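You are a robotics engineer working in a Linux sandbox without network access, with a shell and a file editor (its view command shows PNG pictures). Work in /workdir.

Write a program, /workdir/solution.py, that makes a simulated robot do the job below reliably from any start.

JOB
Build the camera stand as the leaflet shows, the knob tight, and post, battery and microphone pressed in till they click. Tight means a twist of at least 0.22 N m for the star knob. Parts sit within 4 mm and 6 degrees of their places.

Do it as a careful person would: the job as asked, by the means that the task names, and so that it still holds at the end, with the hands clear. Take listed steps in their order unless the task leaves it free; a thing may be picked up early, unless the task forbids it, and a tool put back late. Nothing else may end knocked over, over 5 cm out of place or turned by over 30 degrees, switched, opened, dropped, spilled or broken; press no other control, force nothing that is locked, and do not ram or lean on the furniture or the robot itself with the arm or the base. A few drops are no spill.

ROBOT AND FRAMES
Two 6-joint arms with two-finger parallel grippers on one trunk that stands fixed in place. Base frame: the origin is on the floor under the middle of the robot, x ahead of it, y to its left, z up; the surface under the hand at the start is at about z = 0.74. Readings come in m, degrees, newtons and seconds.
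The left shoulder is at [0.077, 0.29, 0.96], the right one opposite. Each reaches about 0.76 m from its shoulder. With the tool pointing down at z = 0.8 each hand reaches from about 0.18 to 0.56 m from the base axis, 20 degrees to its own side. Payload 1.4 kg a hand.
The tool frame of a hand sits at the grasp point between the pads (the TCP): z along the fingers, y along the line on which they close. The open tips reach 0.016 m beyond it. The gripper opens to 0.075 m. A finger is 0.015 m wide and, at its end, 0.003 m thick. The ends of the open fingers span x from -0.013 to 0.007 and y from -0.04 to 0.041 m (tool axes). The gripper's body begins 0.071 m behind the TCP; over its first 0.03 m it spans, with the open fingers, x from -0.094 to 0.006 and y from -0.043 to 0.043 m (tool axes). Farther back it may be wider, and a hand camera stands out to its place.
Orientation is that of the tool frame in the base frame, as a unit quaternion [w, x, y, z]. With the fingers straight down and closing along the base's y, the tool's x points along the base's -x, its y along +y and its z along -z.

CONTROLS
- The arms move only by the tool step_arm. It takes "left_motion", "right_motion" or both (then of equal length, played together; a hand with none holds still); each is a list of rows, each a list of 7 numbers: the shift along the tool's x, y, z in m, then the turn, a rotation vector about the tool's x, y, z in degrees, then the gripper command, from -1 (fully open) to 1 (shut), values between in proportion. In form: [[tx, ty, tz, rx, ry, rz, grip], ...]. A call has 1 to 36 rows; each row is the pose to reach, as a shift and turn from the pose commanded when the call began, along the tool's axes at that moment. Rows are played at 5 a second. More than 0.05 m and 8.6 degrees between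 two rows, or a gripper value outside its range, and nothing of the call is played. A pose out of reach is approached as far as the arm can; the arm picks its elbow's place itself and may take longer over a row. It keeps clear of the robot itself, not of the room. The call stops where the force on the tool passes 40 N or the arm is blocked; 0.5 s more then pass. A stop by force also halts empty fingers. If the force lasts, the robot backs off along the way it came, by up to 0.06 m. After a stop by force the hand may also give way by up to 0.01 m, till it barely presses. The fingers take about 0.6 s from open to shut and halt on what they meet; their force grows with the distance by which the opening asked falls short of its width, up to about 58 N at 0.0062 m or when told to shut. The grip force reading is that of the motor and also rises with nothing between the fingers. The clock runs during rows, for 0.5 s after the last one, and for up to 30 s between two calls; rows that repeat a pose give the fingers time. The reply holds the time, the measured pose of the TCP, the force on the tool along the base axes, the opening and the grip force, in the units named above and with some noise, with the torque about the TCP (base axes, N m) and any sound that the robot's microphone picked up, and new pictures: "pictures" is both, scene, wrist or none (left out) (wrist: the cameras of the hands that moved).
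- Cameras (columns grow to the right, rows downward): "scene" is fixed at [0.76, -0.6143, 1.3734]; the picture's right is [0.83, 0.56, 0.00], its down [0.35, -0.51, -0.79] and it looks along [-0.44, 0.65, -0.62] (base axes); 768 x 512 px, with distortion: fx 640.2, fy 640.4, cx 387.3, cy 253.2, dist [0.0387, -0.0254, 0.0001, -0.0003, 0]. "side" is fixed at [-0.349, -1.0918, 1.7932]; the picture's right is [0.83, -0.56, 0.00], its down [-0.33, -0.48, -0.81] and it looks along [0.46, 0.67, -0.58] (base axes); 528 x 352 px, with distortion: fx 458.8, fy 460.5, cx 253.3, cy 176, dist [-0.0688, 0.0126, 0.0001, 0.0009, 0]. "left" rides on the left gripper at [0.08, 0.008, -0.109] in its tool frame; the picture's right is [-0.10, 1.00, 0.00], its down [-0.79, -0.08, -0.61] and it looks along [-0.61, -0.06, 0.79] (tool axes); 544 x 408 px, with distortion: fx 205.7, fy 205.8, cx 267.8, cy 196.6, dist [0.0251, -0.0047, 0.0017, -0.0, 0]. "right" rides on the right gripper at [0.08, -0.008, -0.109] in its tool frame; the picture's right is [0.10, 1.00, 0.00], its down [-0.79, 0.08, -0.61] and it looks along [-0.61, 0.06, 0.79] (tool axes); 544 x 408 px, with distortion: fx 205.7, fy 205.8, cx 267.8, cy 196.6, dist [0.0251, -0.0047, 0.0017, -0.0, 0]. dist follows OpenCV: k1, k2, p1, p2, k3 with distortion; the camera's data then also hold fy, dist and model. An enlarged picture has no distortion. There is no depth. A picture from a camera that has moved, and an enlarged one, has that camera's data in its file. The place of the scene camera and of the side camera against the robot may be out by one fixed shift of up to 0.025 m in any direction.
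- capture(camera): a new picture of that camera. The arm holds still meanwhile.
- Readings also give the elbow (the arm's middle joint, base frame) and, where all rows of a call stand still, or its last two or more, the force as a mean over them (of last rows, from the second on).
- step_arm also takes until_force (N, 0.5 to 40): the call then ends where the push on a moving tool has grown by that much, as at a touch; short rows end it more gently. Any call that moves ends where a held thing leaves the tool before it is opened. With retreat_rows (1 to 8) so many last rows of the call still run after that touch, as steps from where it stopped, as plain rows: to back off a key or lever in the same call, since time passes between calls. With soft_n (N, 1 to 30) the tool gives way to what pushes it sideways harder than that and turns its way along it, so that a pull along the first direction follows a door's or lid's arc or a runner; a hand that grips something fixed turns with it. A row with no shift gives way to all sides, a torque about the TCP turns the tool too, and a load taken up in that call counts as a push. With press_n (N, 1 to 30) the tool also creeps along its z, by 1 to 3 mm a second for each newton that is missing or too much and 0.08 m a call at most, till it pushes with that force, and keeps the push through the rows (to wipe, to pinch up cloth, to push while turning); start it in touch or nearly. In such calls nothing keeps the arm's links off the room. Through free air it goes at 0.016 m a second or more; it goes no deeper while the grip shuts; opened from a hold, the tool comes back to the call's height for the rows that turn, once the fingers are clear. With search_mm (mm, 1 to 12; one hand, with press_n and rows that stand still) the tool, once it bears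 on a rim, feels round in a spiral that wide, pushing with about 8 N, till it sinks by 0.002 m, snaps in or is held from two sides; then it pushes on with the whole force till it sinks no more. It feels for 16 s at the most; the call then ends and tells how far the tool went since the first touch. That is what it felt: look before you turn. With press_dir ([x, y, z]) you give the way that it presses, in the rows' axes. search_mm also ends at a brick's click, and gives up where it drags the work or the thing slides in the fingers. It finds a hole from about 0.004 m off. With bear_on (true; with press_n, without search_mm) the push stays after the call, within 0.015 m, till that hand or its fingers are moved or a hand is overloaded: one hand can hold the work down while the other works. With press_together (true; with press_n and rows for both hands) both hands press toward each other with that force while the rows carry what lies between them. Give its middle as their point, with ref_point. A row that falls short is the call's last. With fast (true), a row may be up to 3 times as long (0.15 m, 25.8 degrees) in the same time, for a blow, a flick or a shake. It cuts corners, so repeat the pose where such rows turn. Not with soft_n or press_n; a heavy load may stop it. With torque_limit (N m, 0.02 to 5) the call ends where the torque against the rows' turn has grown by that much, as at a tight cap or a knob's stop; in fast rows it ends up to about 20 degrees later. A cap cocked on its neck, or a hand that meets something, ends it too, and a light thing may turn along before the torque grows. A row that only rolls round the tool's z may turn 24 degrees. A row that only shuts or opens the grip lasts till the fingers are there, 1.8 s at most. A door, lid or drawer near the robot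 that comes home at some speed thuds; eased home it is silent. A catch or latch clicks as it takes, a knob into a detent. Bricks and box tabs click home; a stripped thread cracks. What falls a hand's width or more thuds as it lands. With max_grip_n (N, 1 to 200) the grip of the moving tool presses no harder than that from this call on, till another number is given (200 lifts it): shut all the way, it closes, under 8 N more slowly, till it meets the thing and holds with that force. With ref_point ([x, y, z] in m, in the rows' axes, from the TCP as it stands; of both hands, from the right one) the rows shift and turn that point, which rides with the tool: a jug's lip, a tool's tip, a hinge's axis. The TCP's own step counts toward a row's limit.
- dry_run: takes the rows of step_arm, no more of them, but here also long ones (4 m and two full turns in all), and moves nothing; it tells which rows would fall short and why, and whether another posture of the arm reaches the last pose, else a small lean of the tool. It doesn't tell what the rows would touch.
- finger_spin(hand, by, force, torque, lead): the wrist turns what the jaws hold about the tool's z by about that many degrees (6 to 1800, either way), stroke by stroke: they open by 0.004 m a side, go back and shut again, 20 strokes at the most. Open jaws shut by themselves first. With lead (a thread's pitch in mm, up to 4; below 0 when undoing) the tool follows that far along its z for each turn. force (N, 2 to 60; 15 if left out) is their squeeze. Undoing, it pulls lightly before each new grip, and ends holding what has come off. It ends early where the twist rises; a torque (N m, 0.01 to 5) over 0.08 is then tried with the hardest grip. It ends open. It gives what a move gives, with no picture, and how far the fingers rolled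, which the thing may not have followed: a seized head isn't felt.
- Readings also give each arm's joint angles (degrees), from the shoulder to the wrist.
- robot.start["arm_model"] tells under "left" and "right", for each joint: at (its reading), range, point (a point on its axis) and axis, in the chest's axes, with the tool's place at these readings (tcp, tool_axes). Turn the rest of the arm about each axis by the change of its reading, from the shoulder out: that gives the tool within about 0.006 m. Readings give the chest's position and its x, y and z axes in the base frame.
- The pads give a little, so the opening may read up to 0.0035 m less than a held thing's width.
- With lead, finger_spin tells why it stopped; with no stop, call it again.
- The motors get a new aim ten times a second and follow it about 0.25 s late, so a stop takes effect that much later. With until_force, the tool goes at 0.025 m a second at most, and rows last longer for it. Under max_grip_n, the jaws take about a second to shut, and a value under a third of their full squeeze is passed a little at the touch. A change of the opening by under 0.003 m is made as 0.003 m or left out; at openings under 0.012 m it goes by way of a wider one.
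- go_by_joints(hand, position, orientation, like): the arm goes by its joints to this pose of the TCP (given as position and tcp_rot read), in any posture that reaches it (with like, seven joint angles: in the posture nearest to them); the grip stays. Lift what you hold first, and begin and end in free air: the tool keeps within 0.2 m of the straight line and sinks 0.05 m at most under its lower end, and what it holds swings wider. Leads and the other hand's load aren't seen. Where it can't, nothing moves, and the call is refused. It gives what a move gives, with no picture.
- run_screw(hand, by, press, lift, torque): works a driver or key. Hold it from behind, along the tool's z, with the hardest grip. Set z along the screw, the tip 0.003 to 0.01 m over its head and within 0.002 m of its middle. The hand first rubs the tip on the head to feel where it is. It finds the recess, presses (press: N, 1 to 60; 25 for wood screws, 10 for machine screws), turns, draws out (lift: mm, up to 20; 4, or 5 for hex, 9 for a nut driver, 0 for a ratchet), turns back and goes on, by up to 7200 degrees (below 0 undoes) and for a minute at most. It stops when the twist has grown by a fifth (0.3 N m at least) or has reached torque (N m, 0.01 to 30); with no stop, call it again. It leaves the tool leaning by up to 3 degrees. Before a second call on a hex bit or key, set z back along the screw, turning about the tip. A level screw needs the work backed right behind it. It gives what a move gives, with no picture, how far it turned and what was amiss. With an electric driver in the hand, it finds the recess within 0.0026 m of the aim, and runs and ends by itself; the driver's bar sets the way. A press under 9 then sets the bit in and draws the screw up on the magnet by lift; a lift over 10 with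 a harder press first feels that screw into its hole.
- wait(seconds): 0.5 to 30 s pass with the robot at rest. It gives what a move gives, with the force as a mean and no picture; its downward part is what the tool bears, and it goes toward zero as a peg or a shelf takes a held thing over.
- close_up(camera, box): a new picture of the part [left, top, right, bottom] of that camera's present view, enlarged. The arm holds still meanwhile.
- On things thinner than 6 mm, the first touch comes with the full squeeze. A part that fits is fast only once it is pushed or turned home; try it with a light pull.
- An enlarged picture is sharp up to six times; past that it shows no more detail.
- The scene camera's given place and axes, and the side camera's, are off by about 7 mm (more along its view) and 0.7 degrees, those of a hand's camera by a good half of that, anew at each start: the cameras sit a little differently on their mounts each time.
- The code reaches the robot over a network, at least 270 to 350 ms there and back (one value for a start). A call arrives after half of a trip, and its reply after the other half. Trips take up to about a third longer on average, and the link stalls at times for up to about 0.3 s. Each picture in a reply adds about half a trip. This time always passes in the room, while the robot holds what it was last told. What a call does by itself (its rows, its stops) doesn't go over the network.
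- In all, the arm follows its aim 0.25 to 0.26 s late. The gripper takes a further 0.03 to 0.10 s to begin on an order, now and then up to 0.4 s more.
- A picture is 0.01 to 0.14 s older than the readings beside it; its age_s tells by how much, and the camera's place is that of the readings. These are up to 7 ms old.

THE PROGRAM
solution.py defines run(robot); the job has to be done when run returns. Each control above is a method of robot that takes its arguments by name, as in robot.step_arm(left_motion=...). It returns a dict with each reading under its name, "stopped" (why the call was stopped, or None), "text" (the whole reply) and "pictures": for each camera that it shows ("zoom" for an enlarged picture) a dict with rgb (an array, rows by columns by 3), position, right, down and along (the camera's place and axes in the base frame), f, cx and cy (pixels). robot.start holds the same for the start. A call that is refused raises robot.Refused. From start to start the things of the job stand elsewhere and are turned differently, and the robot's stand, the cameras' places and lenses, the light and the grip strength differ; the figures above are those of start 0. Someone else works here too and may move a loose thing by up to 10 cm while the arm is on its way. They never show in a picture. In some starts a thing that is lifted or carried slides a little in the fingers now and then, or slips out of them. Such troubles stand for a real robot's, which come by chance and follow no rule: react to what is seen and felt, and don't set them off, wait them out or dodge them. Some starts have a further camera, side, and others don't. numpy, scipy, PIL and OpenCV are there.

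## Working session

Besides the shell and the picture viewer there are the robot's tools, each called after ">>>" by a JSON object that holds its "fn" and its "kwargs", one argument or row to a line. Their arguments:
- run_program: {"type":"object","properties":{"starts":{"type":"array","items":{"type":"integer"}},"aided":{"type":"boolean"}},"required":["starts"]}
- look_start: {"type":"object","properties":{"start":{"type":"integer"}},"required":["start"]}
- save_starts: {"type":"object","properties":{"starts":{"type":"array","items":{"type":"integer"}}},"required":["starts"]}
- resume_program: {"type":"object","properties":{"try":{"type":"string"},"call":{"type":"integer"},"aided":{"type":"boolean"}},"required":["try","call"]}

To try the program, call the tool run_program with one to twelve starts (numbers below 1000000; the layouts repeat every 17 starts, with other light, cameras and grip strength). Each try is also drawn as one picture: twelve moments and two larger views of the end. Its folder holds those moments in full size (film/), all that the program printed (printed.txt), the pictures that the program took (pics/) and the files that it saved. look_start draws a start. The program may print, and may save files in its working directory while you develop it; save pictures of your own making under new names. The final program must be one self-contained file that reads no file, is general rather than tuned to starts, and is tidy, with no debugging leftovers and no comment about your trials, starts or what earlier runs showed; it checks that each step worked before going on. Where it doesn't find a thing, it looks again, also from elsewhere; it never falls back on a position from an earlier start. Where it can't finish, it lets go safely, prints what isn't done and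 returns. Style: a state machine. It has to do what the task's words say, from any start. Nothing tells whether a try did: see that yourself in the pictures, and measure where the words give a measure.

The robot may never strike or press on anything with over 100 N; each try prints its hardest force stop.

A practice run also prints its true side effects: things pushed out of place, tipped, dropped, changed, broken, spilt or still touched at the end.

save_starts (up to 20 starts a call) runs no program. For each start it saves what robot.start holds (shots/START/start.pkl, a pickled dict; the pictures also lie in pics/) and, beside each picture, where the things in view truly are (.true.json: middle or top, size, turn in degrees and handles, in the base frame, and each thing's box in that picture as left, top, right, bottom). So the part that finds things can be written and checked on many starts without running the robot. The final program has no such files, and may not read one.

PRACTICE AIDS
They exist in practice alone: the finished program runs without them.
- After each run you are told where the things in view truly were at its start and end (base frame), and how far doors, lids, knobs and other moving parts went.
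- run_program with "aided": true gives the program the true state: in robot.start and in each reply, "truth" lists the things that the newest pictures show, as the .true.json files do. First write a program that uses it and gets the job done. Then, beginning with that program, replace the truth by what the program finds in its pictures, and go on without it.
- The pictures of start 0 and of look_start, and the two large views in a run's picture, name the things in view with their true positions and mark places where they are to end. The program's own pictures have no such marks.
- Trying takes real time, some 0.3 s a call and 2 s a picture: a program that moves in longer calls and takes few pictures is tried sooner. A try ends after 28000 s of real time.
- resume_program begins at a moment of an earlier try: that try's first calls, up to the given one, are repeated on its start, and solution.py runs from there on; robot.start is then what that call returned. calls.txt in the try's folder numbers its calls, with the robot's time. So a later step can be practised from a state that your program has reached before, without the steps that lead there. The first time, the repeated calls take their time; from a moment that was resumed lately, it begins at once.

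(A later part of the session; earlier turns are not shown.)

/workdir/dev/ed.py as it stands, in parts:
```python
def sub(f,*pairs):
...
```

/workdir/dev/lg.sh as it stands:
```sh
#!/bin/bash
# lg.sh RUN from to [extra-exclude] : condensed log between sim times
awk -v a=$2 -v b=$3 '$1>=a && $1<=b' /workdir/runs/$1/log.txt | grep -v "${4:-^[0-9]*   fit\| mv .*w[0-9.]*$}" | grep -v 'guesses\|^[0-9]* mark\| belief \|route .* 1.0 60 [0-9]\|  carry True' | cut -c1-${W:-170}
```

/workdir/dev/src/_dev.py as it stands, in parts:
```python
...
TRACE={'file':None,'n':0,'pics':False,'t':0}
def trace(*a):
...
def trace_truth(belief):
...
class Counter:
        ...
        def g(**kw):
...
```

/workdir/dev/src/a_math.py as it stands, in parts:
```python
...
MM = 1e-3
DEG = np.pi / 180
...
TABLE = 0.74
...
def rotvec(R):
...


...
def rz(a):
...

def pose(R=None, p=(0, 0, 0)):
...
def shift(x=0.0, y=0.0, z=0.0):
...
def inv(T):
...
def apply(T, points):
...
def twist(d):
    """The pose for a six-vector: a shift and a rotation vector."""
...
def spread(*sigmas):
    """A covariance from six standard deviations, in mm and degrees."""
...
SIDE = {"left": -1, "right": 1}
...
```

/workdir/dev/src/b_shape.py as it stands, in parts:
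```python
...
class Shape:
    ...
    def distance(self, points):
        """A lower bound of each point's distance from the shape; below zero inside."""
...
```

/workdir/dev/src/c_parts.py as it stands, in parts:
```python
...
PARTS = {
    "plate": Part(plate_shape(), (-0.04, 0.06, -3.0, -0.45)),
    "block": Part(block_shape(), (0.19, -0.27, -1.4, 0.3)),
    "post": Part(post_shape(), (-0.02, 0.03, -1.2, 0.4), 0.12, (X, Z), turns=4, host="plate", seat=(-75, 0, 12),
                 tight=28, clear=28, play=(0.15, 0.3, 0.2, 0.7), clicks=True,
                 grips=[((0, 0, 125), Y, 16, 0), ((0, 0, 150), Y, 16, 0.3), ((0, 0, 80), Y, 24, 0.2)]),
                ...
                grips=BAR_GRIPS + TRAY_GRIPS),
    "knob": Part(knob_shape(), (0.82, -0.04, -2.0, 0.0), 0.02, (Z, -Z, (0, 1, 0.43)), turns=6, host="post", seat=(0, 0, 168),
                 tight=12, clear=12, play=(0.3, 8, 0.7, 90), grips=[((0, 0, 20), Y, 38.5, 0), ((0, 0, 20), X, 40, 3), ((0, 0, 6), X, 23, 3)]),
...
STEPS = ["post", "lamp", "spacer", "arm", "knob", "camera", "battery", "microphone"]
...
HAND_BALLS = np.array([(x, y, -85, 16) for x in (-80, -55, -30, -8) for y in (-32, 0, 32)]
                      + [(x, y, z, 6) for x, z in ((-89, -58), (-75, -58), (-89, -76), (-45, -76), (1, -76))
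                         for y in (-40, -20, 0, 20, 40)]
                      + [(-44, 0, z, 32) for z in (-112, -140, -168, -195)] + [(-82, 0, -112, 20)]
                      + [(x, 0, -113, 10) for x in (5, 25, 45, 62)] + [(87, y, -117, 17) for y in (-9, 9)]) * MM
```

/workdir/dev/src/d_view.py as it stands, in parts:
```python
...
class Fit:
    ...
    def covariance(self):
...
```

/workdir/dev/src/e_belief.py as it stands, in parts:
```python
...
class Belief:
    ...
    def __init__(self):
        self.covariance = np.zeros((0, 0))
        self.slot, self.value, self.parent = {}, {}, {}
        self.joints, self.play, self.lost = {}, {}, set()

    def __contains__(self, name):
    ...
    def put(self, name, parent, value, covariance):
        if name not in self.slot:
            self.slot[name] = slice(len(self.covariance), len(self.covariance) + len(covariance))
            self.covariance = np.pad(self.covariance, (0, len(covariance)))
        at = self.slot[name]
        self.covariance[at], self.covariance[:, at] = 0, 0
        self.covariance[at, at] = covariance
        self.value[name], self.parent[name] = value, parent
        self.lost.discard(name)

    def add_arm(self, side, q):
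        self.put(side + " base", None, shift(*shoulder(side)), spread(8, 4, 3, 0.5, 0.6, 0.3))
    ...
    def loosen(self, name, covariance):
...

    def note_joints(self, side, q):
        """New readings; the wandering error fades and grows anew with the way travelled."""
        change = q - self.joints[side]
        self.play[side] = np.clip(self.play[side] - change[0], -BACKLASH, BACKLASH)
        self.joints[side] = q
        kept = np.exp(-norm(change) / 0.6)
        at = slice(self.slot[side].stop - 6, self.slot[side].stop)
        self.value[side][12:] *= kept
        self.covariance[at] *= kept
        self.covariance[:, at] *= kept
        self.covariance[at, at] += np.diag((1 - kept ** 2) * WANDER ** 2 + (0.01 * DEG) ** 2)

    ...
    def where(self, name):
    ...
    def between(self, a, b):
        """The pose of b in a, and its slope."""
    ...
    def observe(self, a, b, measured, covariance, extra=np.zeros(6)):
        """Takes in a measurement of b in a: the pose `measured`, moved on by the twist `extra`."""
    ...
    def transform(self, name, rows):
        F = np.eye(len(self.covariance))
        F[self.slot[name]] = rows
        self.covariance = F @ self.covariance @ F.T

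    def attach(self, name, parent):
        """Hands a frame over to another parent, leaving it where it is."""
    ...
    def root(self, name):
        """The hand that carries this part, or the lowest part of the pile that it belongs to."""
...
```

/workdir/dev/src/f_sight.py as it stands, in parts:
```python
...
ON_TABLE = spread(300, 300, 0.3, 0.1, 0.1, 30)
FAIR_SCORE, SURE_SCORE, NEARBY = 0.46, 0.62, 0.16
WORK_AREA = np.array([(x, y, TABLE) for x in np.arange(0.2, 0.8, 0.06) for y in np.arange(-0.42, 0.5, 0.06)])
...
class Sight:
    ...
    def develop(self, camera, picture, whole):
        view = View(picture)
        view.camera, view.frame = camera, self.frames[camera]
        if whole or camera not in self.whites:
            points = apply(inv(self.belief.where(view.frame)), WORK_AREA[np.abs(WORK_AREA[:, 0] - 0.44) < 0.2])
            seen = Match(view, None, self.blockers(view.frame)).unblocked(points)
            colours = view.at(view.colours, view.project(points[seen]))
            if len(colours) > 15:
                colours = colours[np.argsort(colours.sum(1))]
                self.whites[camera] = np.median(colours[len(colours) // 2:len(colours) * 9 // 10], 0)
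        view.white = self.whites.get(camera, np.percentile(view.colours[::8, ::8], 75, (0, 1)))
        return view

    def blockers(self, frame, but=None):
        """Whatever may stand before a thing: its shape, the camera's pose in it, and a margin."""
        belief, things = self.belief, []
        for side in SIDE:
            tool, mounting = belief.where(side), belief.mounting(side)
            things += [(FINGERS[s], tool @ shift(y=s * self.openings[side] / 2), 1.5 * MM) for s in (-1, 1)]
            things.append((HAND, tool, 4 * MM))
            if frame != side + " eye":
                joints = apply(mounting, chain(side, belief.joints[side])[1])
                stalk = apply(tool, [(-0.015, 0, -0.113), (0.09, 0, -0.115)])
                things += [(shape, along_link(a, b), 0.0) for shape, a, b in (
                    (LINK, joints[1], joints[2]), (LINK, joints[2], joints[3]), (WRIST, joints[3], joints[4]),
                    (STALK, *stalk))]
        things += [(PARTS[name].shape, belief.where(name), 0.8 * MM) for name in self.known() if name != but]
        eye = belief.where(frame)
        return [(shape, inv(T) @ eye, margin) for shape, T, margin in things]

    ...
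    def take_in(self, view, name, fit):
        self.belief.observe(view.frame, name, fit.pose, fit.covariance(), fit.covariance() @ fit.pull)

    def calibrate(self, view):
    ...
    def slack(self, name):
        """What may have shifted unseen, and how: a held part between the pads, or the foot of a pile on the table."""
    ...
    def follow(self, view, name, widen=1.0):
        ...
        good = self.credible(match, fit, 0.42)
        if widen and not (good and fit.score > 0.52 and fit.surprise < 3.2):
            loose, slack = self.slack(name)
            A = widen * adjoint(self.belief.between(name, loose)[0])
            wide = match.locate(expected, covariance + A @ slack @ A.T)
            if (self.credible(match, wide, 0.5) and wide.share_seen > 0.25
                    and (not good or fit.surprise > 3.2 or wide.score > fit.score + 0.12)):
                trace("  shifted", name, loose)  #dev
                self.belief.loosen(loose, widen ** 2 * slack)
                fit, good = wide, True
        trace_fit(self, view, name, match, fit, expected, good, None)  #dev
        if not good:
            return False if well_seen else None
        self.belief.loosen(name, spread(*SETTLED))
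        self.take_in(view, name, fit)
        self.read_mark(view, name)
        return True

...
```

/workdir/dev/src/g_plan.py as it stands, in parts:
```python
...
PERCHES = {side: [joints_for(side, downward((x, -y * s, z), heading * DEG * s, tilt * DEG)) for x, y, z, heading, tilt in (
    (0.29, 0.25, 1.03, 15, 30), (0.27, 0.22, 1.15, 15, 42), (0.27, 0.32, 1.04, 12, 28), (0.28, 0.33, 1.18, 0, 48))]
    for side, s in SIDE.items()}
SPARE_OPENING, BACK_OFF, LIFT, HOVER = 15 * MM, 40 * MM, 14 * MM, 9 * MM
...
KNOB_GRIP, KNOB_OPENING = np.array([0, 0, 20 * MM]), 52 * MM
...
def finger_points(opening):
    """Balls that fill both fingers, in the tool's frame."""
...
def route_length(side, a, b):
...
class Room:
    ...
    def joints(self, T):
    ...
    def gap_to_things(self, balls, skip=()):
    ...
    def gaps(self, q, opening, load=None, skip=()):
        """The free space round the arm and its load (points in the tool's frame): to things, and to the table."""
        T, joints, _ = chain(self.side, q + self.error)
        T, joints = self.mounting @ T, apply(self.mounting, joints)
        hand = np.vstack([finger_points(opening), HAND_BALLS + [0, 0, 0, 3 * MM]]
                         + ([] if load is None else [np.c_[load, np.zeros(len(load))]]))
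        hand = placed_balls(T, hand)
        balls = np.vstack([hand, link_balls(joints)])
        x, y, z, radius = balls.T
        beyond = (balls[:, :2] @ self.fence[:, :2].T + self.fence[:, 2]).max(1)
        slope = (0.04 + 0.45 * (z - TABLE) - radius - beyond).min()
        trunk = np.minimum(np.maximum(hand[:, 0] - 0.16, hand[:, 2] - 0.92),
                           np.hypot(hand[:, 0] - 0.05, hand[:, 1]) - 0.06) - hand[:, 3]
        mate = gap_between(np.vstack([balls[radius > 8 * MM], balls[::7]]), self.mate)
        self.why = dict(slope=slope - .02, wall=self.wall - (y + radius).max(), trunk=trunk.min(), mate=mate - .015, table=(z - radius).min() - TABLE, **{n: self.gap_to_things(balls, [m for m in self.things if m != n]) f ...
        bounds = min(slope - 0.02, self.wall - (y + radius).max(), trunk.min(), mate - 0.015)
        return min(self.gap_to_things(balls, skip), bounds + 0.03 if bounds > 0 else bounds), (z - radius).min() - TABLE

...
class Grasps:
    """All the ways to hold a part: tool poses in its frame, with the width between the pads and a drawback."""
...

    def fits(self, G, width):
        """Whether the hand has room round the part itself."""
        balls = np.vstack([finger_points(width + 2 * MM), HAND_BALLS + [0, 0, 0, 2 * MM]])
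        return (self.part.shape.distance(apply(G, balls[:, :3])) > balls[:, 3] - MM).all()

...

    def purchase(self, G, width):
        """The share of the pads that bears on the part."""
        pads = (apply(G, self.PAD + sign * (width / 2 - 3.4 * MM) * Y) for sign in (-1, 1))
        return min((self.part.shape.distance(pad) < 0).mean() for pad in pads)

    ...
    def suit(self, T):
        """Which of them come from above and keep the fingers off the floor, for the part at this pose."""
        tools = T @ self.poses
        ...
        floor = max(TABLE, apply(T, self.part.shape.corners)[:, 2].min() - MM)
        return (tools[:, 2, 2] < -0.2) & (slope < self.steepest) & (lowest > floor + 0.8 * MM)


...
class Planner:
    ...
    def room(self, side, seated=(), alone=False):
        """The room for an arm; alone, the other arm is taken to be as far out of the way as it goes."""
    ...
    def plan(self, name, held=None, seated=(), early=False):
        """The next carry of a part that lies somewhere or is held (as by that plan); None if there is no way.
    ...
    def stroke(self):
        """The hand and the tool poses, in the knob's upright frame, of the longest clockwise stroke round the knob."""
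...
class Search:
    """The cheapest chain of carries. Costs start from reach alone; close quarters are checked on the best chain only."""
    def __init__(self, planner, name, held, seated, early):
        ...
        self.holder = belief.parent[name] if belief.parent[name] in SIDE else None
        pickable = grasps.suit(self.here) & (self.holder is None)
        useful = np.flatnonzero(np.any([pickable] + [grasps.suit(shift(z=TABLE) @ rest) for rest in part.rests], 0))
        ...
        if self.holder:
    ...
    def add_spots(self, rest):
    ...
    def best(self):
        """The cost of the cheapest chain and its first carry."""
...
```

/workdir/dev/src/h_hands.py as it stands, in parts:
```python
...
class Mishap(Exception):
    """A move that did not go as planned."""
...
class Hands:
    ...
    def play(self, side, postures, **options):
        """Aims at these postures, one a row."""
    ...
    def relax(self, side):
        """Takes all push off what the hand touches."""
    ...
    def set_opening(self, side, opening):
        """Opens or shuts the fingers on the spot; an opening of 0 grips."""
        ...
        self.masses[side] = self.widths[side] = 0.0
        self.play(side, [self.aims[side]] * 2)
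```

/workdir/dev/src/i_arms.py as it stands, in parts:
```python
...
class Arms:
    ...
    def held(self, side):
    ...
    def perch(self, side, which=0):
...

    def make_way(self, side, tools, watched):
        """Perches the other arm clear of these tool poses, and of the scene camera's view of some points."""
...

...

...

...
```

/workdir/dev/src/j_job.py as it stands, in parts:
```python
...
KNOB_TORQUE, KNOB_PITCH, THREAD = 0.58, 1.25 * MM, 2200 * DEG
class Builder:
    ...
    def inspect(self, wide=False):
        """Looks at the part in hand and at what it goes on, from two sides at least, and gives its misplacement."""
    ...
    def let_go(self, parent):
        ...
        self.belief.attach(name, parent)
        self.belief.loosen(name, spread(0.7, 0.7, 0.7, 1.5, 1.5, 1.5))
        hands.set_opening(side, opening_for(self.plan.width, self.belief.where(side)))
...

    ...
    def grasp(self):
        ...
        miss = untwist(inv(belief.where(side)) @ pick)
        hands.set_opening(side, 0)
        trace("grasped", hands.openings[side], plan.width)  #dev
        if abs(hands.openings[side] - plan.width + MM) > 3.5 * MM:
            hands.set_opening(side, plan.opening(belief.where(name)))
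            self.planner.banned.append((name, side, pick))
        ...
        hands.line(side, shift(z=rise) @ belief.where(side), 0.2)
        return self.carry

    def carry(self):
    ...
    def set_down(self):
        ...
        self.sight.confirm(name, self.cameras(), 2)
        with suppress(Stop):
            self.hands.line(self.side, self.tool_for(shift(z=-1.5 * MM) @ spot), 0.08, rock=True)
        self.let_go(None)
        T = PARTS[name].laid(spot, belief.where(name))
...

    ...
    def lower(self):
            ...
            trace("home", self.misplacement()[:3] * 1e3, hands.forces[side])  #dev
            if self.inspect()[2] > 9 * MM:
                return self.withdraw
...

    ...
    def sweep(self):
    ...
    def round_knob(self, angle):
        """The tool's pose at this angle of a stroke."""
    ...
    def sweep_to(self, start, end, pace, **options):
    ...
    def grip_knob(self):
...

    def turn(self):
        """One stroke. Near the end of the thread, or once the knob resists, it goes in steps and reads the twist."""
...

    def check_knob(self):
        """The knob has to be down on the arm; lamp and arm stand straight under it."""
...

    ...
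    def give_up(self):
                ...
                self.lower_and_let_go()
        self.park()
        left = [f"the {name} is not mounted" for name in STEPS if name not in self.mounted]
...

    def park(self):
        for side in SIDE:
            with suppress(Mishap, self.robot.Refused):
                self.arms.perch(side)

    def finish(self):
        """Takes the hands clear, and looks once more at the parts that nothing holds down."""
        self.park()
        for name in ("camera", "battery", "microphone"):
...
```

```bash
cd /workdir; W=150 dev/lg.sh 024_start31 955 1066 'mv .*w[0-9.]*$' | grep 'fit\|shif\|mispl' | cut -c1-130 | head -60; for d in runs/024_*; do echo -n "$d "; grep shifted $d/log.txt | awk '{print $3"/"$4}' | sort | uniq -c | awk '{printf "%s:%s ",$2,$1}'; echo; done
```

```text
957   fit 174 left microphone OK  s0.66 n80 seen0.98 sur1.4 tint0.98 c0.00 [ 0.6  2.4 -0.7] [ 2.7 -0.8 -0.5] 
957   fit 175 scene microphone OK  s0.62 n98 seen0.47 sur0.9 tint0.60 c1.00 [0.1 0.4 0.3] [-0.1  0.   0.2] 
970   fit 176 left plate OK  s0.71 n201 seen0.28 sur2.4 tint1.00 c0.00 [-0.8 -3.   2. ] [-0.5 -0.1 -0.3] 
970   fit 177 left microphone OK  s0.55 n81 seen0.98 sur1.4 tint1.00 c0.00 [-0.  -0.1  0. ] [-0.  -0.1  0.2] 
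970   fit 177 left plate OK  s0.85 n115 seen0.16 sur1.5 tint1.00 c0.00 [ 0.  -0.6 -0.5] [-0.   0.  -0.1] 
970   fit 178 scene microphone OK  s0.62 n168 seen0.88 sur2.2 tint0.74 c1.00 [ 0.2 -0.2 -1. ] [-0.1 -0.6  0.2] 
970   fit 178 scene plate BAD s0.60 n186 seen0.22 sur5.6 tint0.79 c0.00 [ 0.2 -0.8 -0.5] [-0.4 -0.1 -0.1] 
970   fit 179 right microphone BAD s0.25 n106 seen0.59 sur1.1 tint0.95 c0.00 [ 1.6 -2.  -0.4] [-0.3 -0.2 -0.1] 
970   fit 180 side microphone OK  s0.61 n145 seen0.76 sur1.3 tint0.79 c1.00 [ 3.6 10.1 -8.8] [ 0.5 -0.3 -0.1] 
970   shifted plate plate
970   fit 180 side plate OK  s0.72 n266 seen0.32 sur1.3 tint0.86 c0.00 [-1.1 -8.8  3.8] [-0.2  0.   0.4] 
970 misplaced [ 6.92  0.29 23.1 ] [-0.42 -0.52 -0.05] sigma [0.61 0.26 0.31] [True, True, False, True] [True, None, None, True]
977   fit 181 left microphone OK  s0.52 n62 seen0.75 sur1.2 tint1.00 c0.00 [-0.1  0.1 -0. ] [ 0.1 -0.1  0.3] 
977   fit 181 left plate OK  s0.57 n39 seen0.05 sur4.0 tint0.98 c0.00 [-0.   2.7 -0.5] [-0.2 -0.1 -0.8] 
977   fit 182 scene microphone OK  s0.53 n116 seen0.61 sur0.7 tint0.70 c1.00 [ 0.1 -0.1 -0.1] [ 0.  -0.1  0. ] 
977   fit 182 scene plate OK  s0.64 n207 seen0.25 sur1.0 tint0.88 c0.00 [-0.   0.1 -0. ] [-0.   0.   0.2] 
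977 misplaced [-3.35  0.18 22.16] [-0.29 -0.37  0.68] sigma [0.19 0.11 0.23] [True, True] [True, True]
983   fit 183 left microphone OK  s0.51 n63 seen0.75 sur1.0 tint1.00 c0.00 [-0.   0.1 -0. ] [ 0.1 -0.1  0.3] 
983   fit 183 left plate OK  s0.64 n40 seen0.06 sur2.2 tint0.90 c0.00 [-0.5  1.2 -1. ] [0.2 0.2 0.2] 
983   fit 184 scene microphone OK  s0.55 n115 seen0.61 sur0.5 tint0.70 c1.00 [-0.1 -0.  -0.1] [ 0. -0. -0.] 
983   fit 184 scene plate OK  s0.64 n208 seen0.25 sur0.4 tint0.87 c0.00 [-0. -0. -0.] [-0.  0.  0.] 
983 misplaced [-0.95  0.36 22.41] [-0.28  0.02 -0.5 ] sigma [0.16 0.1  0.22] [True, True] [True, True]
1011   fit 185 left microphone BAD s0.48 n63 seen0.75 sur0.5 tint1.00 c0.00 [-0.  0. -0.] [ 0.  -0.   0.2] 
1011   fit 185 left plate OK  s0.74 n41 seen0.06 sur0.5 tint0.84 c0.00 [-0.1  0.   0.1] [0. 0. 0.] 
1011   fit 186 scene microphone OK  s0.52 n114 seen0.61 sur1.0 tint0.70 c1.00 [-0.1  0.1  0.1] [-0.  0. -0.] 
1011   fit 186 scene plate OK  s0.68 n204 seen0.24 sur0.7 tint0.78 c0.00 [-0. -0. -0.] [-0.  0.  0.] 
1011   fit 187 right microphone BAD s0.23 n91 seen0.50 sur0.5 tint0.93 c0.00 [ 0.5 -0.8  0.2] [-0.1 -0.  -0.1] 
1011   fit 188 side microphone OK  s0.53 n171 seen0.90 sur0.8 tint0.69 c1.00 [-0.2 -0.7  0.8] [-0.  0. -0.] 
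1011   fit 188 side plate OK  s0.57 n454 seen0.55 sur1.4 tint0.90 c0.00 [-0.6 -2.7  1.8] [0.1 0.1 0.1] 
1011 misplaced [-1.54 -1.01 18.21] [ 0.    0.42 -0.09] sigma [0.16 0.1  0.21] [False, True, None, True] [True, True, None, True]
1016   fit 189 left microphone OK  s0.53 n83 seen0.99 sur1.0 tint1.00 c0.00 [-0.  -0.1  0. ] [ 0.  -0.   0.1] 
1016   fit 189 left plate OK  s0.85 n102 seen0.14 sur1.5 tint0.91 c0.00 [-0.5 -0.3  0.6] [-0.1 -0.  -0.1] 
1016   fit 190 scene microphone OK  s0.60 n163 seen0.87 sur0.7 tint0.73 c1.00 [ 0.  -0.  -0.2] [ 0. -0.  0.] 
1016   fit 190 scene plate OK  s0.76 n187 seen0.22 sur0.4 tint0.95 c0.00 [-0.  0. -0.] [0. 0. 0.] 
1016 misplaced [-1.43 -0.77 27.15] [0.08 0.39 0.01] sigma [0.18 0.1  0.2 ] [True, True] [True, True]
1021   fit 191 left microphone OK  s0.54 n62 seen0.74 sur0.8 tint1.00 c0.00 [-0.   0.1 -0. ] [ 0.1 -0.   0.2] 
1021   fit 191 left plate OK  s0.74 n47 seen0.07 sur0.6 tint1.00 c0.00 [ 0.  -0.2  0.2] [0. 0. 0.] 
1021   fit 192 scene microphone OK  s0.54 n115 seen0.61 sur0.6 tint0.71 c1.00 [-0.   0.   0.1] [-0. -0. -0.] 
1021   fit 192 scene plate OK  s0.68 n207 seen0.25 sur0.3 tint0.83 c0.00 [0. 0. 0.] [0. 0. 0.] 
1021 misplaced [ 1.01  0.31 20.81] [-0.12 -0.21 -0.07] sigma [0.14 0.08 0.2 ] [True, True] [True, True]
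1064   fit 193 left microphone OK  s0.63 n133 seen0.89 sur1.8 tint0.99 c0.00 [-0.7  2.6 -0.8] [ 0.2  0.5 -0.9] 
1064   fit 193 left plate OK  s0.74 n158 seen0.22 sur0.5 tint0.89 c0.00 [-0.  -0.2  0.6] [-0.1  0.  -0. ] 
1064   fit 194 scene microphone OK  s0.79 n157 seen0.84 sur0.8 tint0.98 c0.00 [0.2 0.2 0.2] [ 0.2 -0.2 -0.2] 
1064   fit 194 scene plate OK  s0.67 n166 seen0.20 sur0.6 tint0.99 c0.00 [-0. -0. -0.] [-0.  0. -0.] 
runs/024_start21 block/block:1 camera/camera:1 lamp/lamp:1 post/post:1 
runs/024_start23 arm/plate:1 battery/battery:1 camera/camera:3 camera/plate:1 knob/knob:2 lamp/lamp:1 microphone/microphone:1 spacer/spacer:1 
runs/024_start31 battery/battery:1 block/block:1 camera/plate:1 knob/knob:2 plate/plate:1 
runs/024_start32 battery/battery:1 camera/camera:1 knob/plate:3 lamp/lamp:2 plate/plate:2 post/post:2 
runs/024_start33 arm/arm:1 battery/battery:3 camera/camera:7 microphone/plate:1 post/plate:1 spacer/spacer:1 
runs/024_start35 arm/arm:3 arm/plate:7 battery/battery:1 block/block:2 camera/camera:6 camera/plate:5 lamp/lamp:3 microphone/microphone:1 plate/plate:1 post/block:1 spacer/plate:1 spacer/spacer:1 
runs/024_start36 arm/arm:1 arm/plate:4 battery/battery:4 battery/plate:1 block/block:2 camera/camera:4 camera/plate:5 knob/knob:1 lamp/lamp:1 microphone/microphone:1 plate/plate:1 post/post:1 spacer/spacer:13 
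runs/024_start37 block/block:1 
runs/024_start39 arm/arm:1 arm/plate:9 battery/battery:3 block/block:1 camera/camera:2 lamp/lamp:1 
runs/024_start41 arm/arm:1 arm/plate:1 microphone/microphone:3 
runs/024_start42 arm/arm:1 arm/plate:1 block/block:1 camera/plate:1 lamp/lamp:1 lamp/plate:1 microphone/microphone:1 plate/plate:1 post/post:2 spacer/spacer:5 
runs/024_start44 arm/plate:1 block/block:1 camera/camera:2 camera/plate:3 microphone/microphone:2 
```

```bash
cd /workdir/dev; cat ed.py; cat > u3.py <<'E'
from ed import *
# same-moment measurements
sub('e_belief.py','''        self.joints, self.play, self.lost = {}, {}, set()
''','''        self.joints, self.play, self.lost, self.sightings = {}, {}, set(), []
''','''        self.lost.discard(name)
''','''        self.lost.discard(name)
        self.sightings = []
''','''    def note_joints(self, side, q):
''','''    def reconsider(self, name, covariance):
        """Allows that a frame has shifted unseen; what was clearly seen of it since the last move still holds."""
        self.loosen(name, covariance)
        for eye, thing, *measurement in self.sightings:
            if name in (thing, self.root(thing)):
                self.observe(eye, thing, *measurement)

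    def note_joints(self, side, q):
''','''        self.joints[side] = q
        kept''','''        self.joints[side], self.sightings = q, []
        kept''','''        self.covariance = F @ self.covariance @ F.T
''','''        self.covariance = F @ self.covariance @ F.T
        self.sightings = []
''')
sub('f_sight.py','''        self.belief.observe(view.frame, name, fit.pose, fit.covariance(), fit.covariance() @ fit.pull)
''','''        sighting = view.frame, name, fit.pose, fit.covariance(), fit.covariance() @ fit.pull
        self.belief.observe(*sighting)
        if fit.score > SURE_SCORE:
            self.belief.sightings.append(sighting)
''','''                self.belief.loosen(loose, widen ** 2 * slack)
''','''                self.belief.reconsider(loose, widen ** 2 * slack)
''','''        view.camera, view.frame = camera, self.frames[camera]
''','''        view.camera, view.frame = camera, self.frames[camera]
        if camera in FADING:
            self.belief.loosen(camera, FADING[camera])
''','''FAIR_SCORE, SURE''','''FADING = {"scene": spread(0.08, 0.08, 0.16, 0, 0, 0), "side": spread(2, 2, 4, 0, 0, 0)}
FAIR_SCORE, SURE''')
sub('g_plan.py','mate=mate - .015','mate=mate - .035','trunk.min(), mate - 0.015)','trunk.min(), mate - 0.035)')
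between('g_plan.py','    def fits(self, G, width):','    def purchase(self','''    def gap(self, G, balls):
        return (self.part.shape.distance(apply(G, balls[:, :3])) - balls[:, 3]).min()

    def fits(self, G, width):
        """Whether the hand has room round the part itself."""
        return self.gap(G, np.vstack([finger_points(width + 2 * MM), HAND_BALLS + [0, 0, 0, 2 * MM]])) > -MM

    def snugness(self, G, width):
        """The drawback of fingers that come close to another piece of the part, or of pads that barely bear."""
        wide = self.gap(G, finger_points(width + SPARE_OPENING))
        shut = self.gap(G @ shift(-3 * MM, 0, 3 * MM), finger_points(width + 2 * MM))
        return 0.4 * max(3 - wide / MM, 0) + 0.8 * max(-shut / MM, 0) + 4 * max(0.25 - self.purchase(G, width), 0)

''')
sub('h_hands.py','''        self.play(side, [self.aims[side]] * 2)
''','''        with suppress(Stop):
            self.play(side, [self.aims[side]] * 2)
''')
sub('i_arms.py','''    def make_way(self''','''    def park(self):
        """Perches the empty hands, first the one that is farther out."""
        for side in sorted(SIDE, key=lambda s: -route_length(s, PERCHES[s][0], self.belief.joints[s])):
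            if not self.held(side):
                with suppress(Mishap, self.hands.robot.Refused):
                    self.perch(side)

    def make_way(self''','''        for side in SIDE:
            if not self.arms.held(side):
                self.arms.perch(side)
''','''        self.arms.park()
''')
sub('j_job.py','''    def park(self):
        for side in SIDE:
            with suppress(Mishap, self.robot.Refused):
                self.arms.perch(side)

''','','''            return self.carry
        for _ in range(3):''','''            raise Mishap(f"the {self.name} has slid in the fingers")
        for _ in range(3):''','''            if self.inspect()[2] > 9 * MM:''','''            self.belief.loosen(self.name, 0.3 * self.sight.slack(self.name)[1])
            if self.inspect()[2] > 9 * MM:''','spread(0.7, 0.7, 0.7, 1.5, 1.5, 1.5)','spread(1, 1, 1.2, 1.5, 1.5, 1.5)')
s=open('src/j_job.py').read().replace('self.park()','self.arms.park()');open('src/j_job.py','w').write(s)
between('j_job.py','    def turn(self):','    def check_knob(self','''    def note_turn(self, angle):
        """The knob has turned with the hand since that stood at this angle of its stroke; gives the new angle."""
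        belief = self.belief
        turned = -rotvec(belief.where(self.side) @ inv(self.round_knob(angle)))[2]
        belief.value["knob"] = belief.value["knob"] @ pose(rz(-turned), -KNOB_PITCH * turned / (2 * np.pi) * Z)
        self.screwed += turned
        return angle + turned

    def turn(self):
        """One stroke. Near the end of the thread, or once the knob resists, it goes in steps and reads the twist."""
        hands, side = self.hands, self.side
        self.grip_knob()
        angle, twist_felt, stopped = 0.0, 0.0, False
        while angle < self.sweep() - 4 * DEG and twist_felt < KNOB_TORQUE:
            wary = stopped or twist_felt > 0.25
            step = 7 * DEG if wary else max(THREAD - self.screwed, 18 * DEG)
            try:
                self.sweep_to(angle, min(angle + step, self.sweep()), 0.5 if wary else 0.9, force=-4 * Z,
                              **({"torque_limit": 0.5} if step > 30 * DEG else {}))
                stopped, twist_felt = False, hands.torques[side][2]
            except Stop as stop:
                if "torque" not in str(stop):
                    raise
                stopped = True
            finally:
                angle = self.note_turn(angle)
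            trace("turned", round(angle / DEG), round(self.screwed / DEG), hands.torques[side], hands.forces[side])  #dev
        if twist_felt > 0.25:
            hands.relax(side)
        hands.set_opening(side, KNOB_OPENING)
        if twist_felt >= KNOB_TORQUE:
            return self.check_knob
        if self.screwed > 1.6 * THREAD:
            self.screwed = THREAD
            raise Mishap("the knob does not come tight")
        self.sweep_to(angle, 0, 1.0)
        return self.turn

''')
sub('j_job.py','''        hands.set_opening(side, 0)
        if abs(hands.openings[side] - 38 * MM)''','''        hands.set_opening(side, 0)
        self.strokes += 1
        self.belief.loosen("knob", spread(0.05, 0.05, 0.3, 0.1, 0.1, 6))
        if abs(hands.openings[side] - 38 * MM)''')
E
PYTHONPATH=. python3 u3.py; cat > u4.py <<'E'
from base import *
for n in STEPS:
    p=PARTS[n];g=Grasps(p)
    shut=np.array([g.gap(G@shift(-3*MM,0,3*MM),finger_points(w+2*MM)) for G,w in zip(g.poses[::7],g.widths[::7])])/MM
    print(n,len(g.poses),'share penalised %.2f'%(shut<0).mean(),'>1: %.2f'%(shut<-1).mean(), np.percentile(shut,[5,25,50,75]))
E
python3 u4.py; cat s3.py s4.py x6.py
```

```text
def sub(f,*pairs):
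    p='/workdir/dev/src/'+f;s=open(p).read()
    for a,b in zip(pairs[::2],pairs[1::2]):
        assert s.count(a)==1,(f,s.count(a),a[:80]);s=s.replace(a,b)
    open(p,'w').write(s)
def between(f,a,b,new):
    p='/workdir/dev/src/'+f;s=open(p).read();assert s.count(a)==1,(f,s.count(a),a);i=s.index(a);j=s.index(b,i) if b else len(s)
    open(p,'w').write(s[:i]+new+s[j:])
post 1616 share penalised 0.01 >1: 0.01 [1. 1. 1. 1.]
lamp 2176 share penalised 0.59 >1: 0.38 [-2.97 -1.46 -0.47  1.  ]
spacer 2304 share penalised 0.00 >1: 0.00 [1. 1. 1. 1.]
arm 1270 share penalised 0.14 >1: 0.10 [-2.47  1.    1.    1.  ]
knob 2708 share penalised 0.06 >1: 0.05 [-1.69  0.52  1.18  2.62]
camera 768 share penalised 0.00 >1: 0.00 [1. 1. 1. 1.]
battery 4608 share penalised 0.00 >1: 0.00 [1. 1. 1. 1.]
microphone 10176 share penalised 0.04 >1: 0.02 [0.68 0.94 1.09 1.23]
from base import *
run,call,name=sys.argv[1:4];b=load(run,call);P=b.planner;bl=b.belief;TRACE['file']=sys.stdout
if name not in bl: bl.lost.discard(name)
t=time.time();P.plan(name,None,STEPS[:STEPS.index(name)] if len(sys.argv)>4 else (),len(sys.argv)>4);print(time.time()-t)
from base import *
run,call,name=sys.argv[1:4];b=load(run,call);P=b.planner;bl=b.belief;TRACE['file']=sys.stdout
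bl.lost.discard(name);print(bl.where(name))
for k in range(4):
    t=time.time();p=P.plan(name);print(round(time.time()-t,1))
    if p is None or p.spot is None: break
    print('up',p.spot[2,:3]);bl.put(name,None,p.spot,ON_TABLE)

DROPPED=set();_move=Hands.move
def move(self,side,path,pace=1.0,**k):
    name=next((n for n in PARTS if n in self.belief and self.belief.parent[n]==side),None)
    if TRACE.get('state')=='carry' and name and name not in DROPPED and name in DROP and not k:
        DROPPED.add(name);rows=timed(side,[self.belief.joints[side]]+list(path),pace)
        dice=np.random.default_rng(int(TRACE['t']*10));n=max(1,int(len(rows)*dice.uniform(0.1,1)))
        _move(self,side,list(rows[:n]),pace);w=self.widths[side]
        trace('DROP',name,(apply(self.belief.where(name),PARTS[name].shape.centre)*1e3).round())
        self.set_opening(side,w+0.012);self.set_opening(side,0);self.widths[side]=w
        raise Mishap('the part slipped out')
    _move(self,side,path,pace,**k)
Hands.move=move
DROP=STEPS
```

```bash
cd /workdir/dev; nproc; free -g | head -2; cat >> base.py <<'E'
_load=load
def load(run,call):
    b=_load(run,call)
    if not hasattr(b.belief,'sightings'): b.belief.sightings=[]
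    return b
E
cat > u5.py <<'E'
"""coverage of fallen poses: u5.py name rest_indices n"""
from base import *
import re
name=sys.argv[1];rests=[int(c) for c in sys.argv[2]];N=int(sys.argv[3]);part=PARTS[name];G=Grasps(part)
runs=sorted(os.path.basename(d) for d in glob.glob('/workdir/runs/024_*'))
for r in rests:
    out=[]
    for run in runs[:N]:
        c=next(int(l.split()[-1]) for l in open(f'/workdir/runs/{run}/log.txt') if f'== choose {name}' in l)
        b=load(run,c);P,bl=b.planner,b.belief;P.grasps[name]=deepcopy(G);dice=np.random.default_rng(r+c)
        c0=apply(bl.where(name),part.shape.centre);goal=bl.where('plate')[:3,3]
        for k in range(200):
            p=c0+(goal-c0)*dice.uniform(0,0.4)+dice.normal(0,0.02,3);T=pose(rz(dice.uniform(0,6.28)),[p[0],p[1],TABLE])@part.rests[r]
            pts=apply(T,part.skin)
            if P.room('left').gap_to_things(np.c_[pts,np.zeros(len(pts))],[name])>0.003: break
        bl.put(name,None,T,ON_TABLE);t=time.time();o=''
        for k in range(5):
            p=P.plan(name)
            if p is None: o+='X';break
            if p.spot is None: o+='S';break
            o+='d';bl.put(name,None,p.spot,ON_TABLE)
        out.append(f'{o}({time.time()-t:.0f})')
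    print(name,'rest',r,part.rests[r][2,:3].round(2),*out,flush=True)
E
export OMP_NUM_THREADS=1 OPENBLAS_NUM_THREADS=1
(python3 u5.py knob 21 5 > o_k.txt 2>&1 &) ; (python3 u5.py camera 123 5 > o_c.txt 2>&1; python3 u5.py spacer 1 5 >> o_c.txt 2>&1 &) ; python3 u5.py battery 12 5; cat o_k.txt o_c.txt
```

```text
2
               total        used        free      shared  buff/cache   available
Mem:               3           0           3           0           0           3
battery rest 1 [1. 0. 0.] S(9) S(2) dS(20) S(1) S(3)
battery rest 2 [0. 1. 0.] dS(21) S(1) S(3) S(1) S(2)
knob rest 2 [0.   0.92 0.4 ] dS(2) dS(2) dS(2) dS(1) dS(2)
camera rest 1 [1. 0. 0.] dS(2) S(1) dS(3) dS(3) S(1)
camera rest 2 [0. 1. 0.] S(1) dS(1) dS(2) dS(2) dS(2)
camera rest 3 [ 0.  0. -1.] dS(8) dS(4) ddS(53) ddS(5) dS(1)
spacer rest 1 [1. 0. 0.] S(3) S(1) S(2) S(1) S(4)
```

```bash
cd /workdir/dev; export OMP_NUM_THREADS=1 OPENBLAS_NUM_THREADS=1; python3 u5.py post 0 5; python3 u5.py arm 231 3; cat o_k.txt
```

```text
post rest 0 [1. 0. 0.] S(1) S(0) dS(16) S(1) X(14)
arm rest 2 [ 0.14  0.99 -0.  ] S(3) X(16) X(9)
arm rest 3 [ 0.14 -0.99  0.  ] ddS(11) S(1) dS(3)
arm rest 1 [-0.02  0.   -1.  ] X(5) X(6) X(8)
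knob rest 2 [0.   0.92 0.4 ] dS(2) dS(2) dS(2) dS(1) dS(2)
```

```bash
cd /workdir; cat dev/o_k.txt; ps aux | grep u5 | head -3; grep -H "mv .*left the tool\|slipped out" runs/*/log.txt | grep -v "^runs/023" | cut -c1-190; for r in 024_start33; do W=170 dev/lg.sh $r 135 200; done
```

```text
knob rest 2 [0.   0.92 0.4 ] dS(2) dS(2) dS(2) dS(1) dS(2)
agent     9217  0.0  0.0   4320  2652 ?        S    18:20   0:00 grep u5
runs/014_start0/log.txt:247     mv r 6 [273.9  17.2 774.5] lead [-0.06 -0.62  0.04  0.02  0.18  0.06] felt [ 0.   0.4  0.   1.8 -0.   0.1] F [ 0.5  0.8 -1.3] w0.0 stopped in row 6 (right han
runs/020_start28/log.txt:874     mv r 6 [ 321.7 -273.5  785.1] lead [-0.28 -0.19 -0.46  0.41 -0.33 -0.29] F [ 1.  -0.3 -2.4] w0.0 stopped in row 6 (right hand): the held thing left the tool;
runs/024_start33/log.txt:152     mv l 17 [505.4  13.1 858. ] lead [  0.96 -42.87  46.23  -5.14   0.14   3.83] F [ 0.5 -1.3  0.5] w0.0 stopped in row 5 (left hand): the held thing left the to
runs/024_start42/log.txt:1036     mv r 36 [464.  172.4 839. ] lead [-52.95 -32.78  25.72  26.5  -41.24  33.2 ] F [-0.2 -0.9 -0.1] w0.0 stopped in row 4 (right hand): the held thing left the 
138 pick miss [ 1.46 -1.44  3.31] [ 0.31  0.1  -0.25]
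142 pick miss [-0.87  0.36 -1.17] [0.03 0.05 0.11]
142 == grasp lamp call 74
145 grasped 0.0294 0.03
147 == carry lamp call 76
147 plan lamp 0 False ('left', 0.54, 0.03, [-4.0, 0.0, 23.0], 'skew', 0, 'tilt', 22, None)
152     mv l 17 [505.4  13.1 858. ] lead [  0.96 -42.87  46.23  -5.14   0.14   3.83] F [ 0.5 -1.3  0.5] w0.0 stopped in row 5 (left hand): the held thing left the tool; t
155 !! MISHAP stopped in row 5 (left hand): the held thing left the tool; the commanded pose is now the measured one
155 == recover lamp call 82
156 == retrieve lamp call 83
160 verdicts lamp 0.71 [True] up [-0.01  0.    1.  ]
160 == next_step lamp call 88
160 == look_ahead lamp call 89
160 == choose lamp call 89
160 plan lamp 0 False ('left', 1.08, 0.03, [-3.0, 0.0, 22.0], 'skew', 0, 'tilt', 15, None)
160 == approach lamp call 89
192 pick miss [ 0.48 -1.46  2.41] [ 0.18  0.19 -0.12]
197 pick miss [-0.12 -1.82 -0.38] [0.12 0.03 0.31]
197 == grasp lamp call 101
```

```bash
cd /workdir/dev; pkill -f u5.py; export OMP_NUM_THREADS=1 OPENBLAS_NUM_THREADS=1; PYTHONPATH=. python3 - <<'E'
from ed import *
sub('c_parts.py','(Z, -Z, (0, 1, 0.43))','(Z, (0, 1, 0.43), (0, 1, -0.12), -Z)')
E
python3 -c "
from base import *
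print(PARTS['knob'].shape.centre)"; (timeout 500 python3 u5.py knob 2 5 > o_k.txt 2>&1 &); timeout 500 python3 u5.py knob 3 6; cat o_k.txt
```

```text
[0.   0.   0.02]
knob rest 2 [ 0.    0.99 -0.12] ddS(8) ddS(3) ddS(53) ddS(24) ddS(21)
```

```bash
cd /workdir/dev; export OMP_NUM_THREADS=1 OPENBLAS_NUM_THREADS=1; cat > u6.py <<'E'
from base import *
name='knob';part=PARTS[name];G=Grasps(part)
print(len(G.poses))
suits=[G.suit(shift(z=TABLE)@r) for r in part.rests]
for i,a in enumerate(suits):
    print(part.rests[i][2,:3].round(2),[(int((a&b).sum()),int((a&b&(G.costs<3)).sum())) for b in suits])
a=suits[3]&suits[2]
for g,w,c in list(zip(G.poses[a],G.widths[a],G.costs[a]))[::6][:20]:
    A=part.rests[3]@g;B=part.rests[2]@g
    print((g[:3,3]*1e3).round(),w,round(c,2),'tilt',np.degrees(np.arccos(-A[2,2])).round(),'x up',A[2,0].round(2),'|',np.degrees(np.arccos(-B[2,2])).round(),B[2,0].round(2),B[2,1].round(2))
b=load('024_start21',next(int(l.split()[-1]) for l in open(f'/workdir/runs/024_start21/log.txt') if f'== choose {name}' in l))
P,bl=b.planner,b.belief;P.grasps[name]=G;T=bl.where(name);print(T[:3,3]);bl.put(name,None,pose(rz(1),[T[0,3],T[1,3],TABLE])@part.rests[3],ON_TABLE)
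s=Search(P,name,None,(),False);print('pickable',np.isfinite(s.picking).any(1).sum())
for r in part.rests:
    t=time.time();s.add_spots(r);t1=time.time();n=len(s.checked);best=s.best();print(r[2,:3].round(2),len(s.spots),round(t1-t,1),round(time.time()-t1,1),len(s.checked)-n,best and (best[0],best[1].spot[2,:3]),flush=True)
E
timeout 400 python3 u6.py
```

```text
2708
[0. 0. 1.] [(1008, 504), (96, 0), (64, 0), (0, 0)]
[0.   0.92 0.4 ] [(96, 0), (205, 0), (173, 0), (31, 0)]
[ 0.    0.99 -0.12] [(64, 0), (173, 0), (229, 0), (67, 0)]
[ 0.  0. -1.] [(0, 0), (31, 0), (67, 0), (546, 114)]
[ 0. 11.  3.] 0.023 4.35 tilt 75.0 x up -0.97 | 8.0 0.14 0.0
[ 0.  9. -1.] 0.023 4.37 tilt 52.0 x up -0.79 | 31.0 0.51 0.0
[ 0.  7. -3.] 0.023 4.17 tilt 38.0 x up -0.61 | 46.0 0.72 0.0
[ 0.  5. -5.] 0.023 3.8 tilt 23.0 x up -0.38 | 61.0 0.87 0.0
[ 0.  3. -1.] 0.023 6.83 tilt 15.0 x up -0.26 | 68.0 0.93 0.0
[-0. -0. -2.] 0.023 6.36 tilt 7.0 x up 0.13 | 76.0 -0.97 -0.0
[ 0.  3. -5.] 0.023 3.94 tilt 15.0 x up 0.26 | 68.0 -0.93 -0.0
[0. 4. 9.] 0.04 3.45 tilt 22.0 x up 0.38 | 61.0 -0.87 -0.0
[0. 8. 8.] 0.04 4.07 tilt 30.0 x up 0.5 | 53.0 -0.8 -0.0
[ 0.  8. -2.] 0.023 6.1 tilt 45.0 x up 0.71 | 38.0 -0.62 -0.0
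[0. 6. 1.] 0.023 7.6 tilt 60.0 x up 0.87 | 23.0 -0.39 -0.0
[ 0. 14.  3.] 0.023 7.33 tilt 75.0 x up 0.97 | 8.0 -0.14 -0.0
[0.57 0.14 0.74]
pickable 229
[0. 0. 1.] 260 0.6 0.1 8 None
[0.   0.92 0.4 ] 520 0.3 2.8 479 None
[ 0.    0.99 -0.12] 780 0.2 26.1 2656 None
[ 0.  0. -1.] 1040 0.3 98.5 1948 None
```

```bash
cd /workdir/dev; export OMP_NUM_THREADS=1 OPENBLAS_NUM_THREADS=1; PYTHONPATH=. python3 - <<'E'
from ed import *
sub('g_plan.py','''        return (tools[:, 2, 2] < -0.2) & (slope < self.steepest) & (lowest > floor + 0.8 * MM)
''','''        body = (tools[:, 2, :3] @ HAND_BALLS[:, :3].T - HAND_BALLS[:, 3]).min(1) + tools[:, 2, 3]
        return ((tools[:, 2, 2] < -0.2) & (slope < self.steepest) & (lowest > floor + 0.8 * MM)
                & (body > TABLE + 3 * MM))
''','Which of them come from above and keep the fingers off the floor','Which of them come from above and keep the hand off the floor')
E
timeout 400 python3 u6.py
```

```text
2708
[0. 0. 1.] [(624, 312), (32, 0), (0, 0), (0, 0)]
[0.   0.92 0.4 ] [(32, 0), (121, 0), (89, 0), (0, 0)]
[ 0.    0.99 -0.12] [(0, 0), (89, 0), (143, 0), (12, 0)]
[ 0.  0. -1.] [(0, 0), (0, 0), (12, 0), (396, 96)]
[ 0.  9. -1.] 0.023 4.37 tilt 52.0 x up -0.79 | 31.0 0.51 0.0
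[ 0.  6. -4.] 0.023 5.33 tilt 30.0 x up 0.5 | 53.0 -0.8 -0.0
[0.57 0.14 0.74]
pickable 153
[0. 0. 1.] 260 0.3 0.0 0 None
[0.   0.92 0.4 ] 520 0.2 0.0 0 None
[ 0.    0.99 -0.12] 780 0.2 0.4 71 (np.float64(21.060855911678118), array([ 0.  ,  0.99, -0.12]))
[ 0.  0. -1.] 1040 0.2 0.1 0 (np.float64(21.060855911678118), array([ 0.  ,  0.99, -0.12]))
```

```bash
cd /workdir/dev; export OMP_NUM_THREADS=1 OPENBLAS_NUM_THREADS=1; (timeout 500 python3 u5.py knob 312 8 > o_k.txt 2>&1 &); timeout 500 python3 u5.py post 0 12;  timeout 300 python3 u5.py microphone 0 6; cat o_k.txt
```

```text
post rest 0 [1. 0. 0.] S(0) S(0) dS(7) S(0) X(6) dS(1) S(0) dS(4) X(5) S(0) dS(1) dS(1)
microphone rest 0 [1.   0.   0.07] dS(2) S(1) S(0) dS(1) S(1) dS(4)
```

```bash
cd /workdir/dev; export OMP_NUM_THREADS=1 OPENBLAS_NUM_THREADS=1; sleep 100; cat o_k.txt; cat > u7.py <<'E'
from base import *
name='post';part=PARTS[name];G=Grasps(part);r=0
runs=sorted(os.path.basename(d) for d in glob.glob('/workdir/runs/024_*'))
for run in (runs[4],runs[8]):
        c=next(int(l.split()[-1]) for l in open(f'/workdir/runs/{run}/log.txt') if f'== choose {name}' in l)
        b=load(run,c);P,bl=b.planner,b.belief;P.grasps[name]=deepcopy(G);dice=np.random.default_rng(r+c)
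        c0=apply(bl.where(name),part.shape.centre);goal=bl.where('plate')[:3,3]
        for k in range(200):
            p=c0+(goal-c0)*dice.uniform(0,0.4)+dice.normal(0,0.02,3);T=pose(rz(dice.uniform(0,6.28)),[p[0],p[1],TABLE])@part.rests[r]
            pts=apply(T,part.skin)
            if P.room('left').gap_to_things(np.c_[pts,np.zeros(len(pts))],[name])>0.003: break
        bl.put(name,None,T,ON_TABLE);TRACE['file']=sys.stdout;print(run,k,'c0',c0,'foot',T[:3,3],'axis',T[:3,2]);trace_truth(bl)
        p=P.plan(name);TRACE['file']=None
        s=Search(P,name,None,(),False);print('pickable',np.isfinite(s.picking).any(1).sum())
E
python3 u7.py
```

```text
knob rest 3 [ 0.  0. -1.] ddddS(6) dddS(4) ddddS(24) dddS(3) ddddS(12) ddddS(12) ddddS(8) dddS(4)
knob rest 1 [0.   0.92 0.4 ] dS(2) dS(1) dS(1) dS(1) ddS(2) dS(1) ddS(2) dS(1)
knob rest 2 [ 0.    0.99 -0.12] ddS(2) ddS(1) ddS(2) ddS(1) ddS(2) ddS(2) X(3) ddS(2)
024_start33 50 c0 [0.48 0.18 0.82] foot [0.54 0.14 0.75] axis [-0.99 -0.15  0.  ]
0 belief plate [381.0, 3.0, 760.0] -87 block [446.0, 173.0, 757.0] -80 post [456.0, 131.0, 752.0] 9 lamp [520.0, -69.0, 750.0] -90 spacer [553.0, 68.0, 754.0] 38 arm [241.0, 14.0, 750.0] -79 knob [315.0, 285.0, 753.0] -6 camera [349.0, -227.0, 780.0] 79 battery [274.0, -145.0, 751.0] 124 microphone [460.0, 286.0, 751.0] 158
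0 plan post 0 False None
0 improvised post 0
pickable 129
024_start39 199 c0 [0.59 0.19 0.82] foot [0.6  0.11 0.75] axis [-0.52  0.85  0.  ]
0 belief plate [480.0, 40.0, 760.0] -95 block [556.0, 192.0, 757.0] -88 post [554.0, 184.0, 752.0] -59 lamp [633.0, 11.0, 750.0] -95 spacer [675.0, 176.0, 754.0] 74 arm [332.0, 53.0, 750.0] 110 knob [423.0, 187.0, 753.0] 49 camera [557.0, -197.0, 780.0] 152 battery [436.0, -154.0, 751.0] 127 microphone [545.0, 236.0, 751.0] 8
0 plan post 0 False None
0 improvised post 0
pickable 69
```

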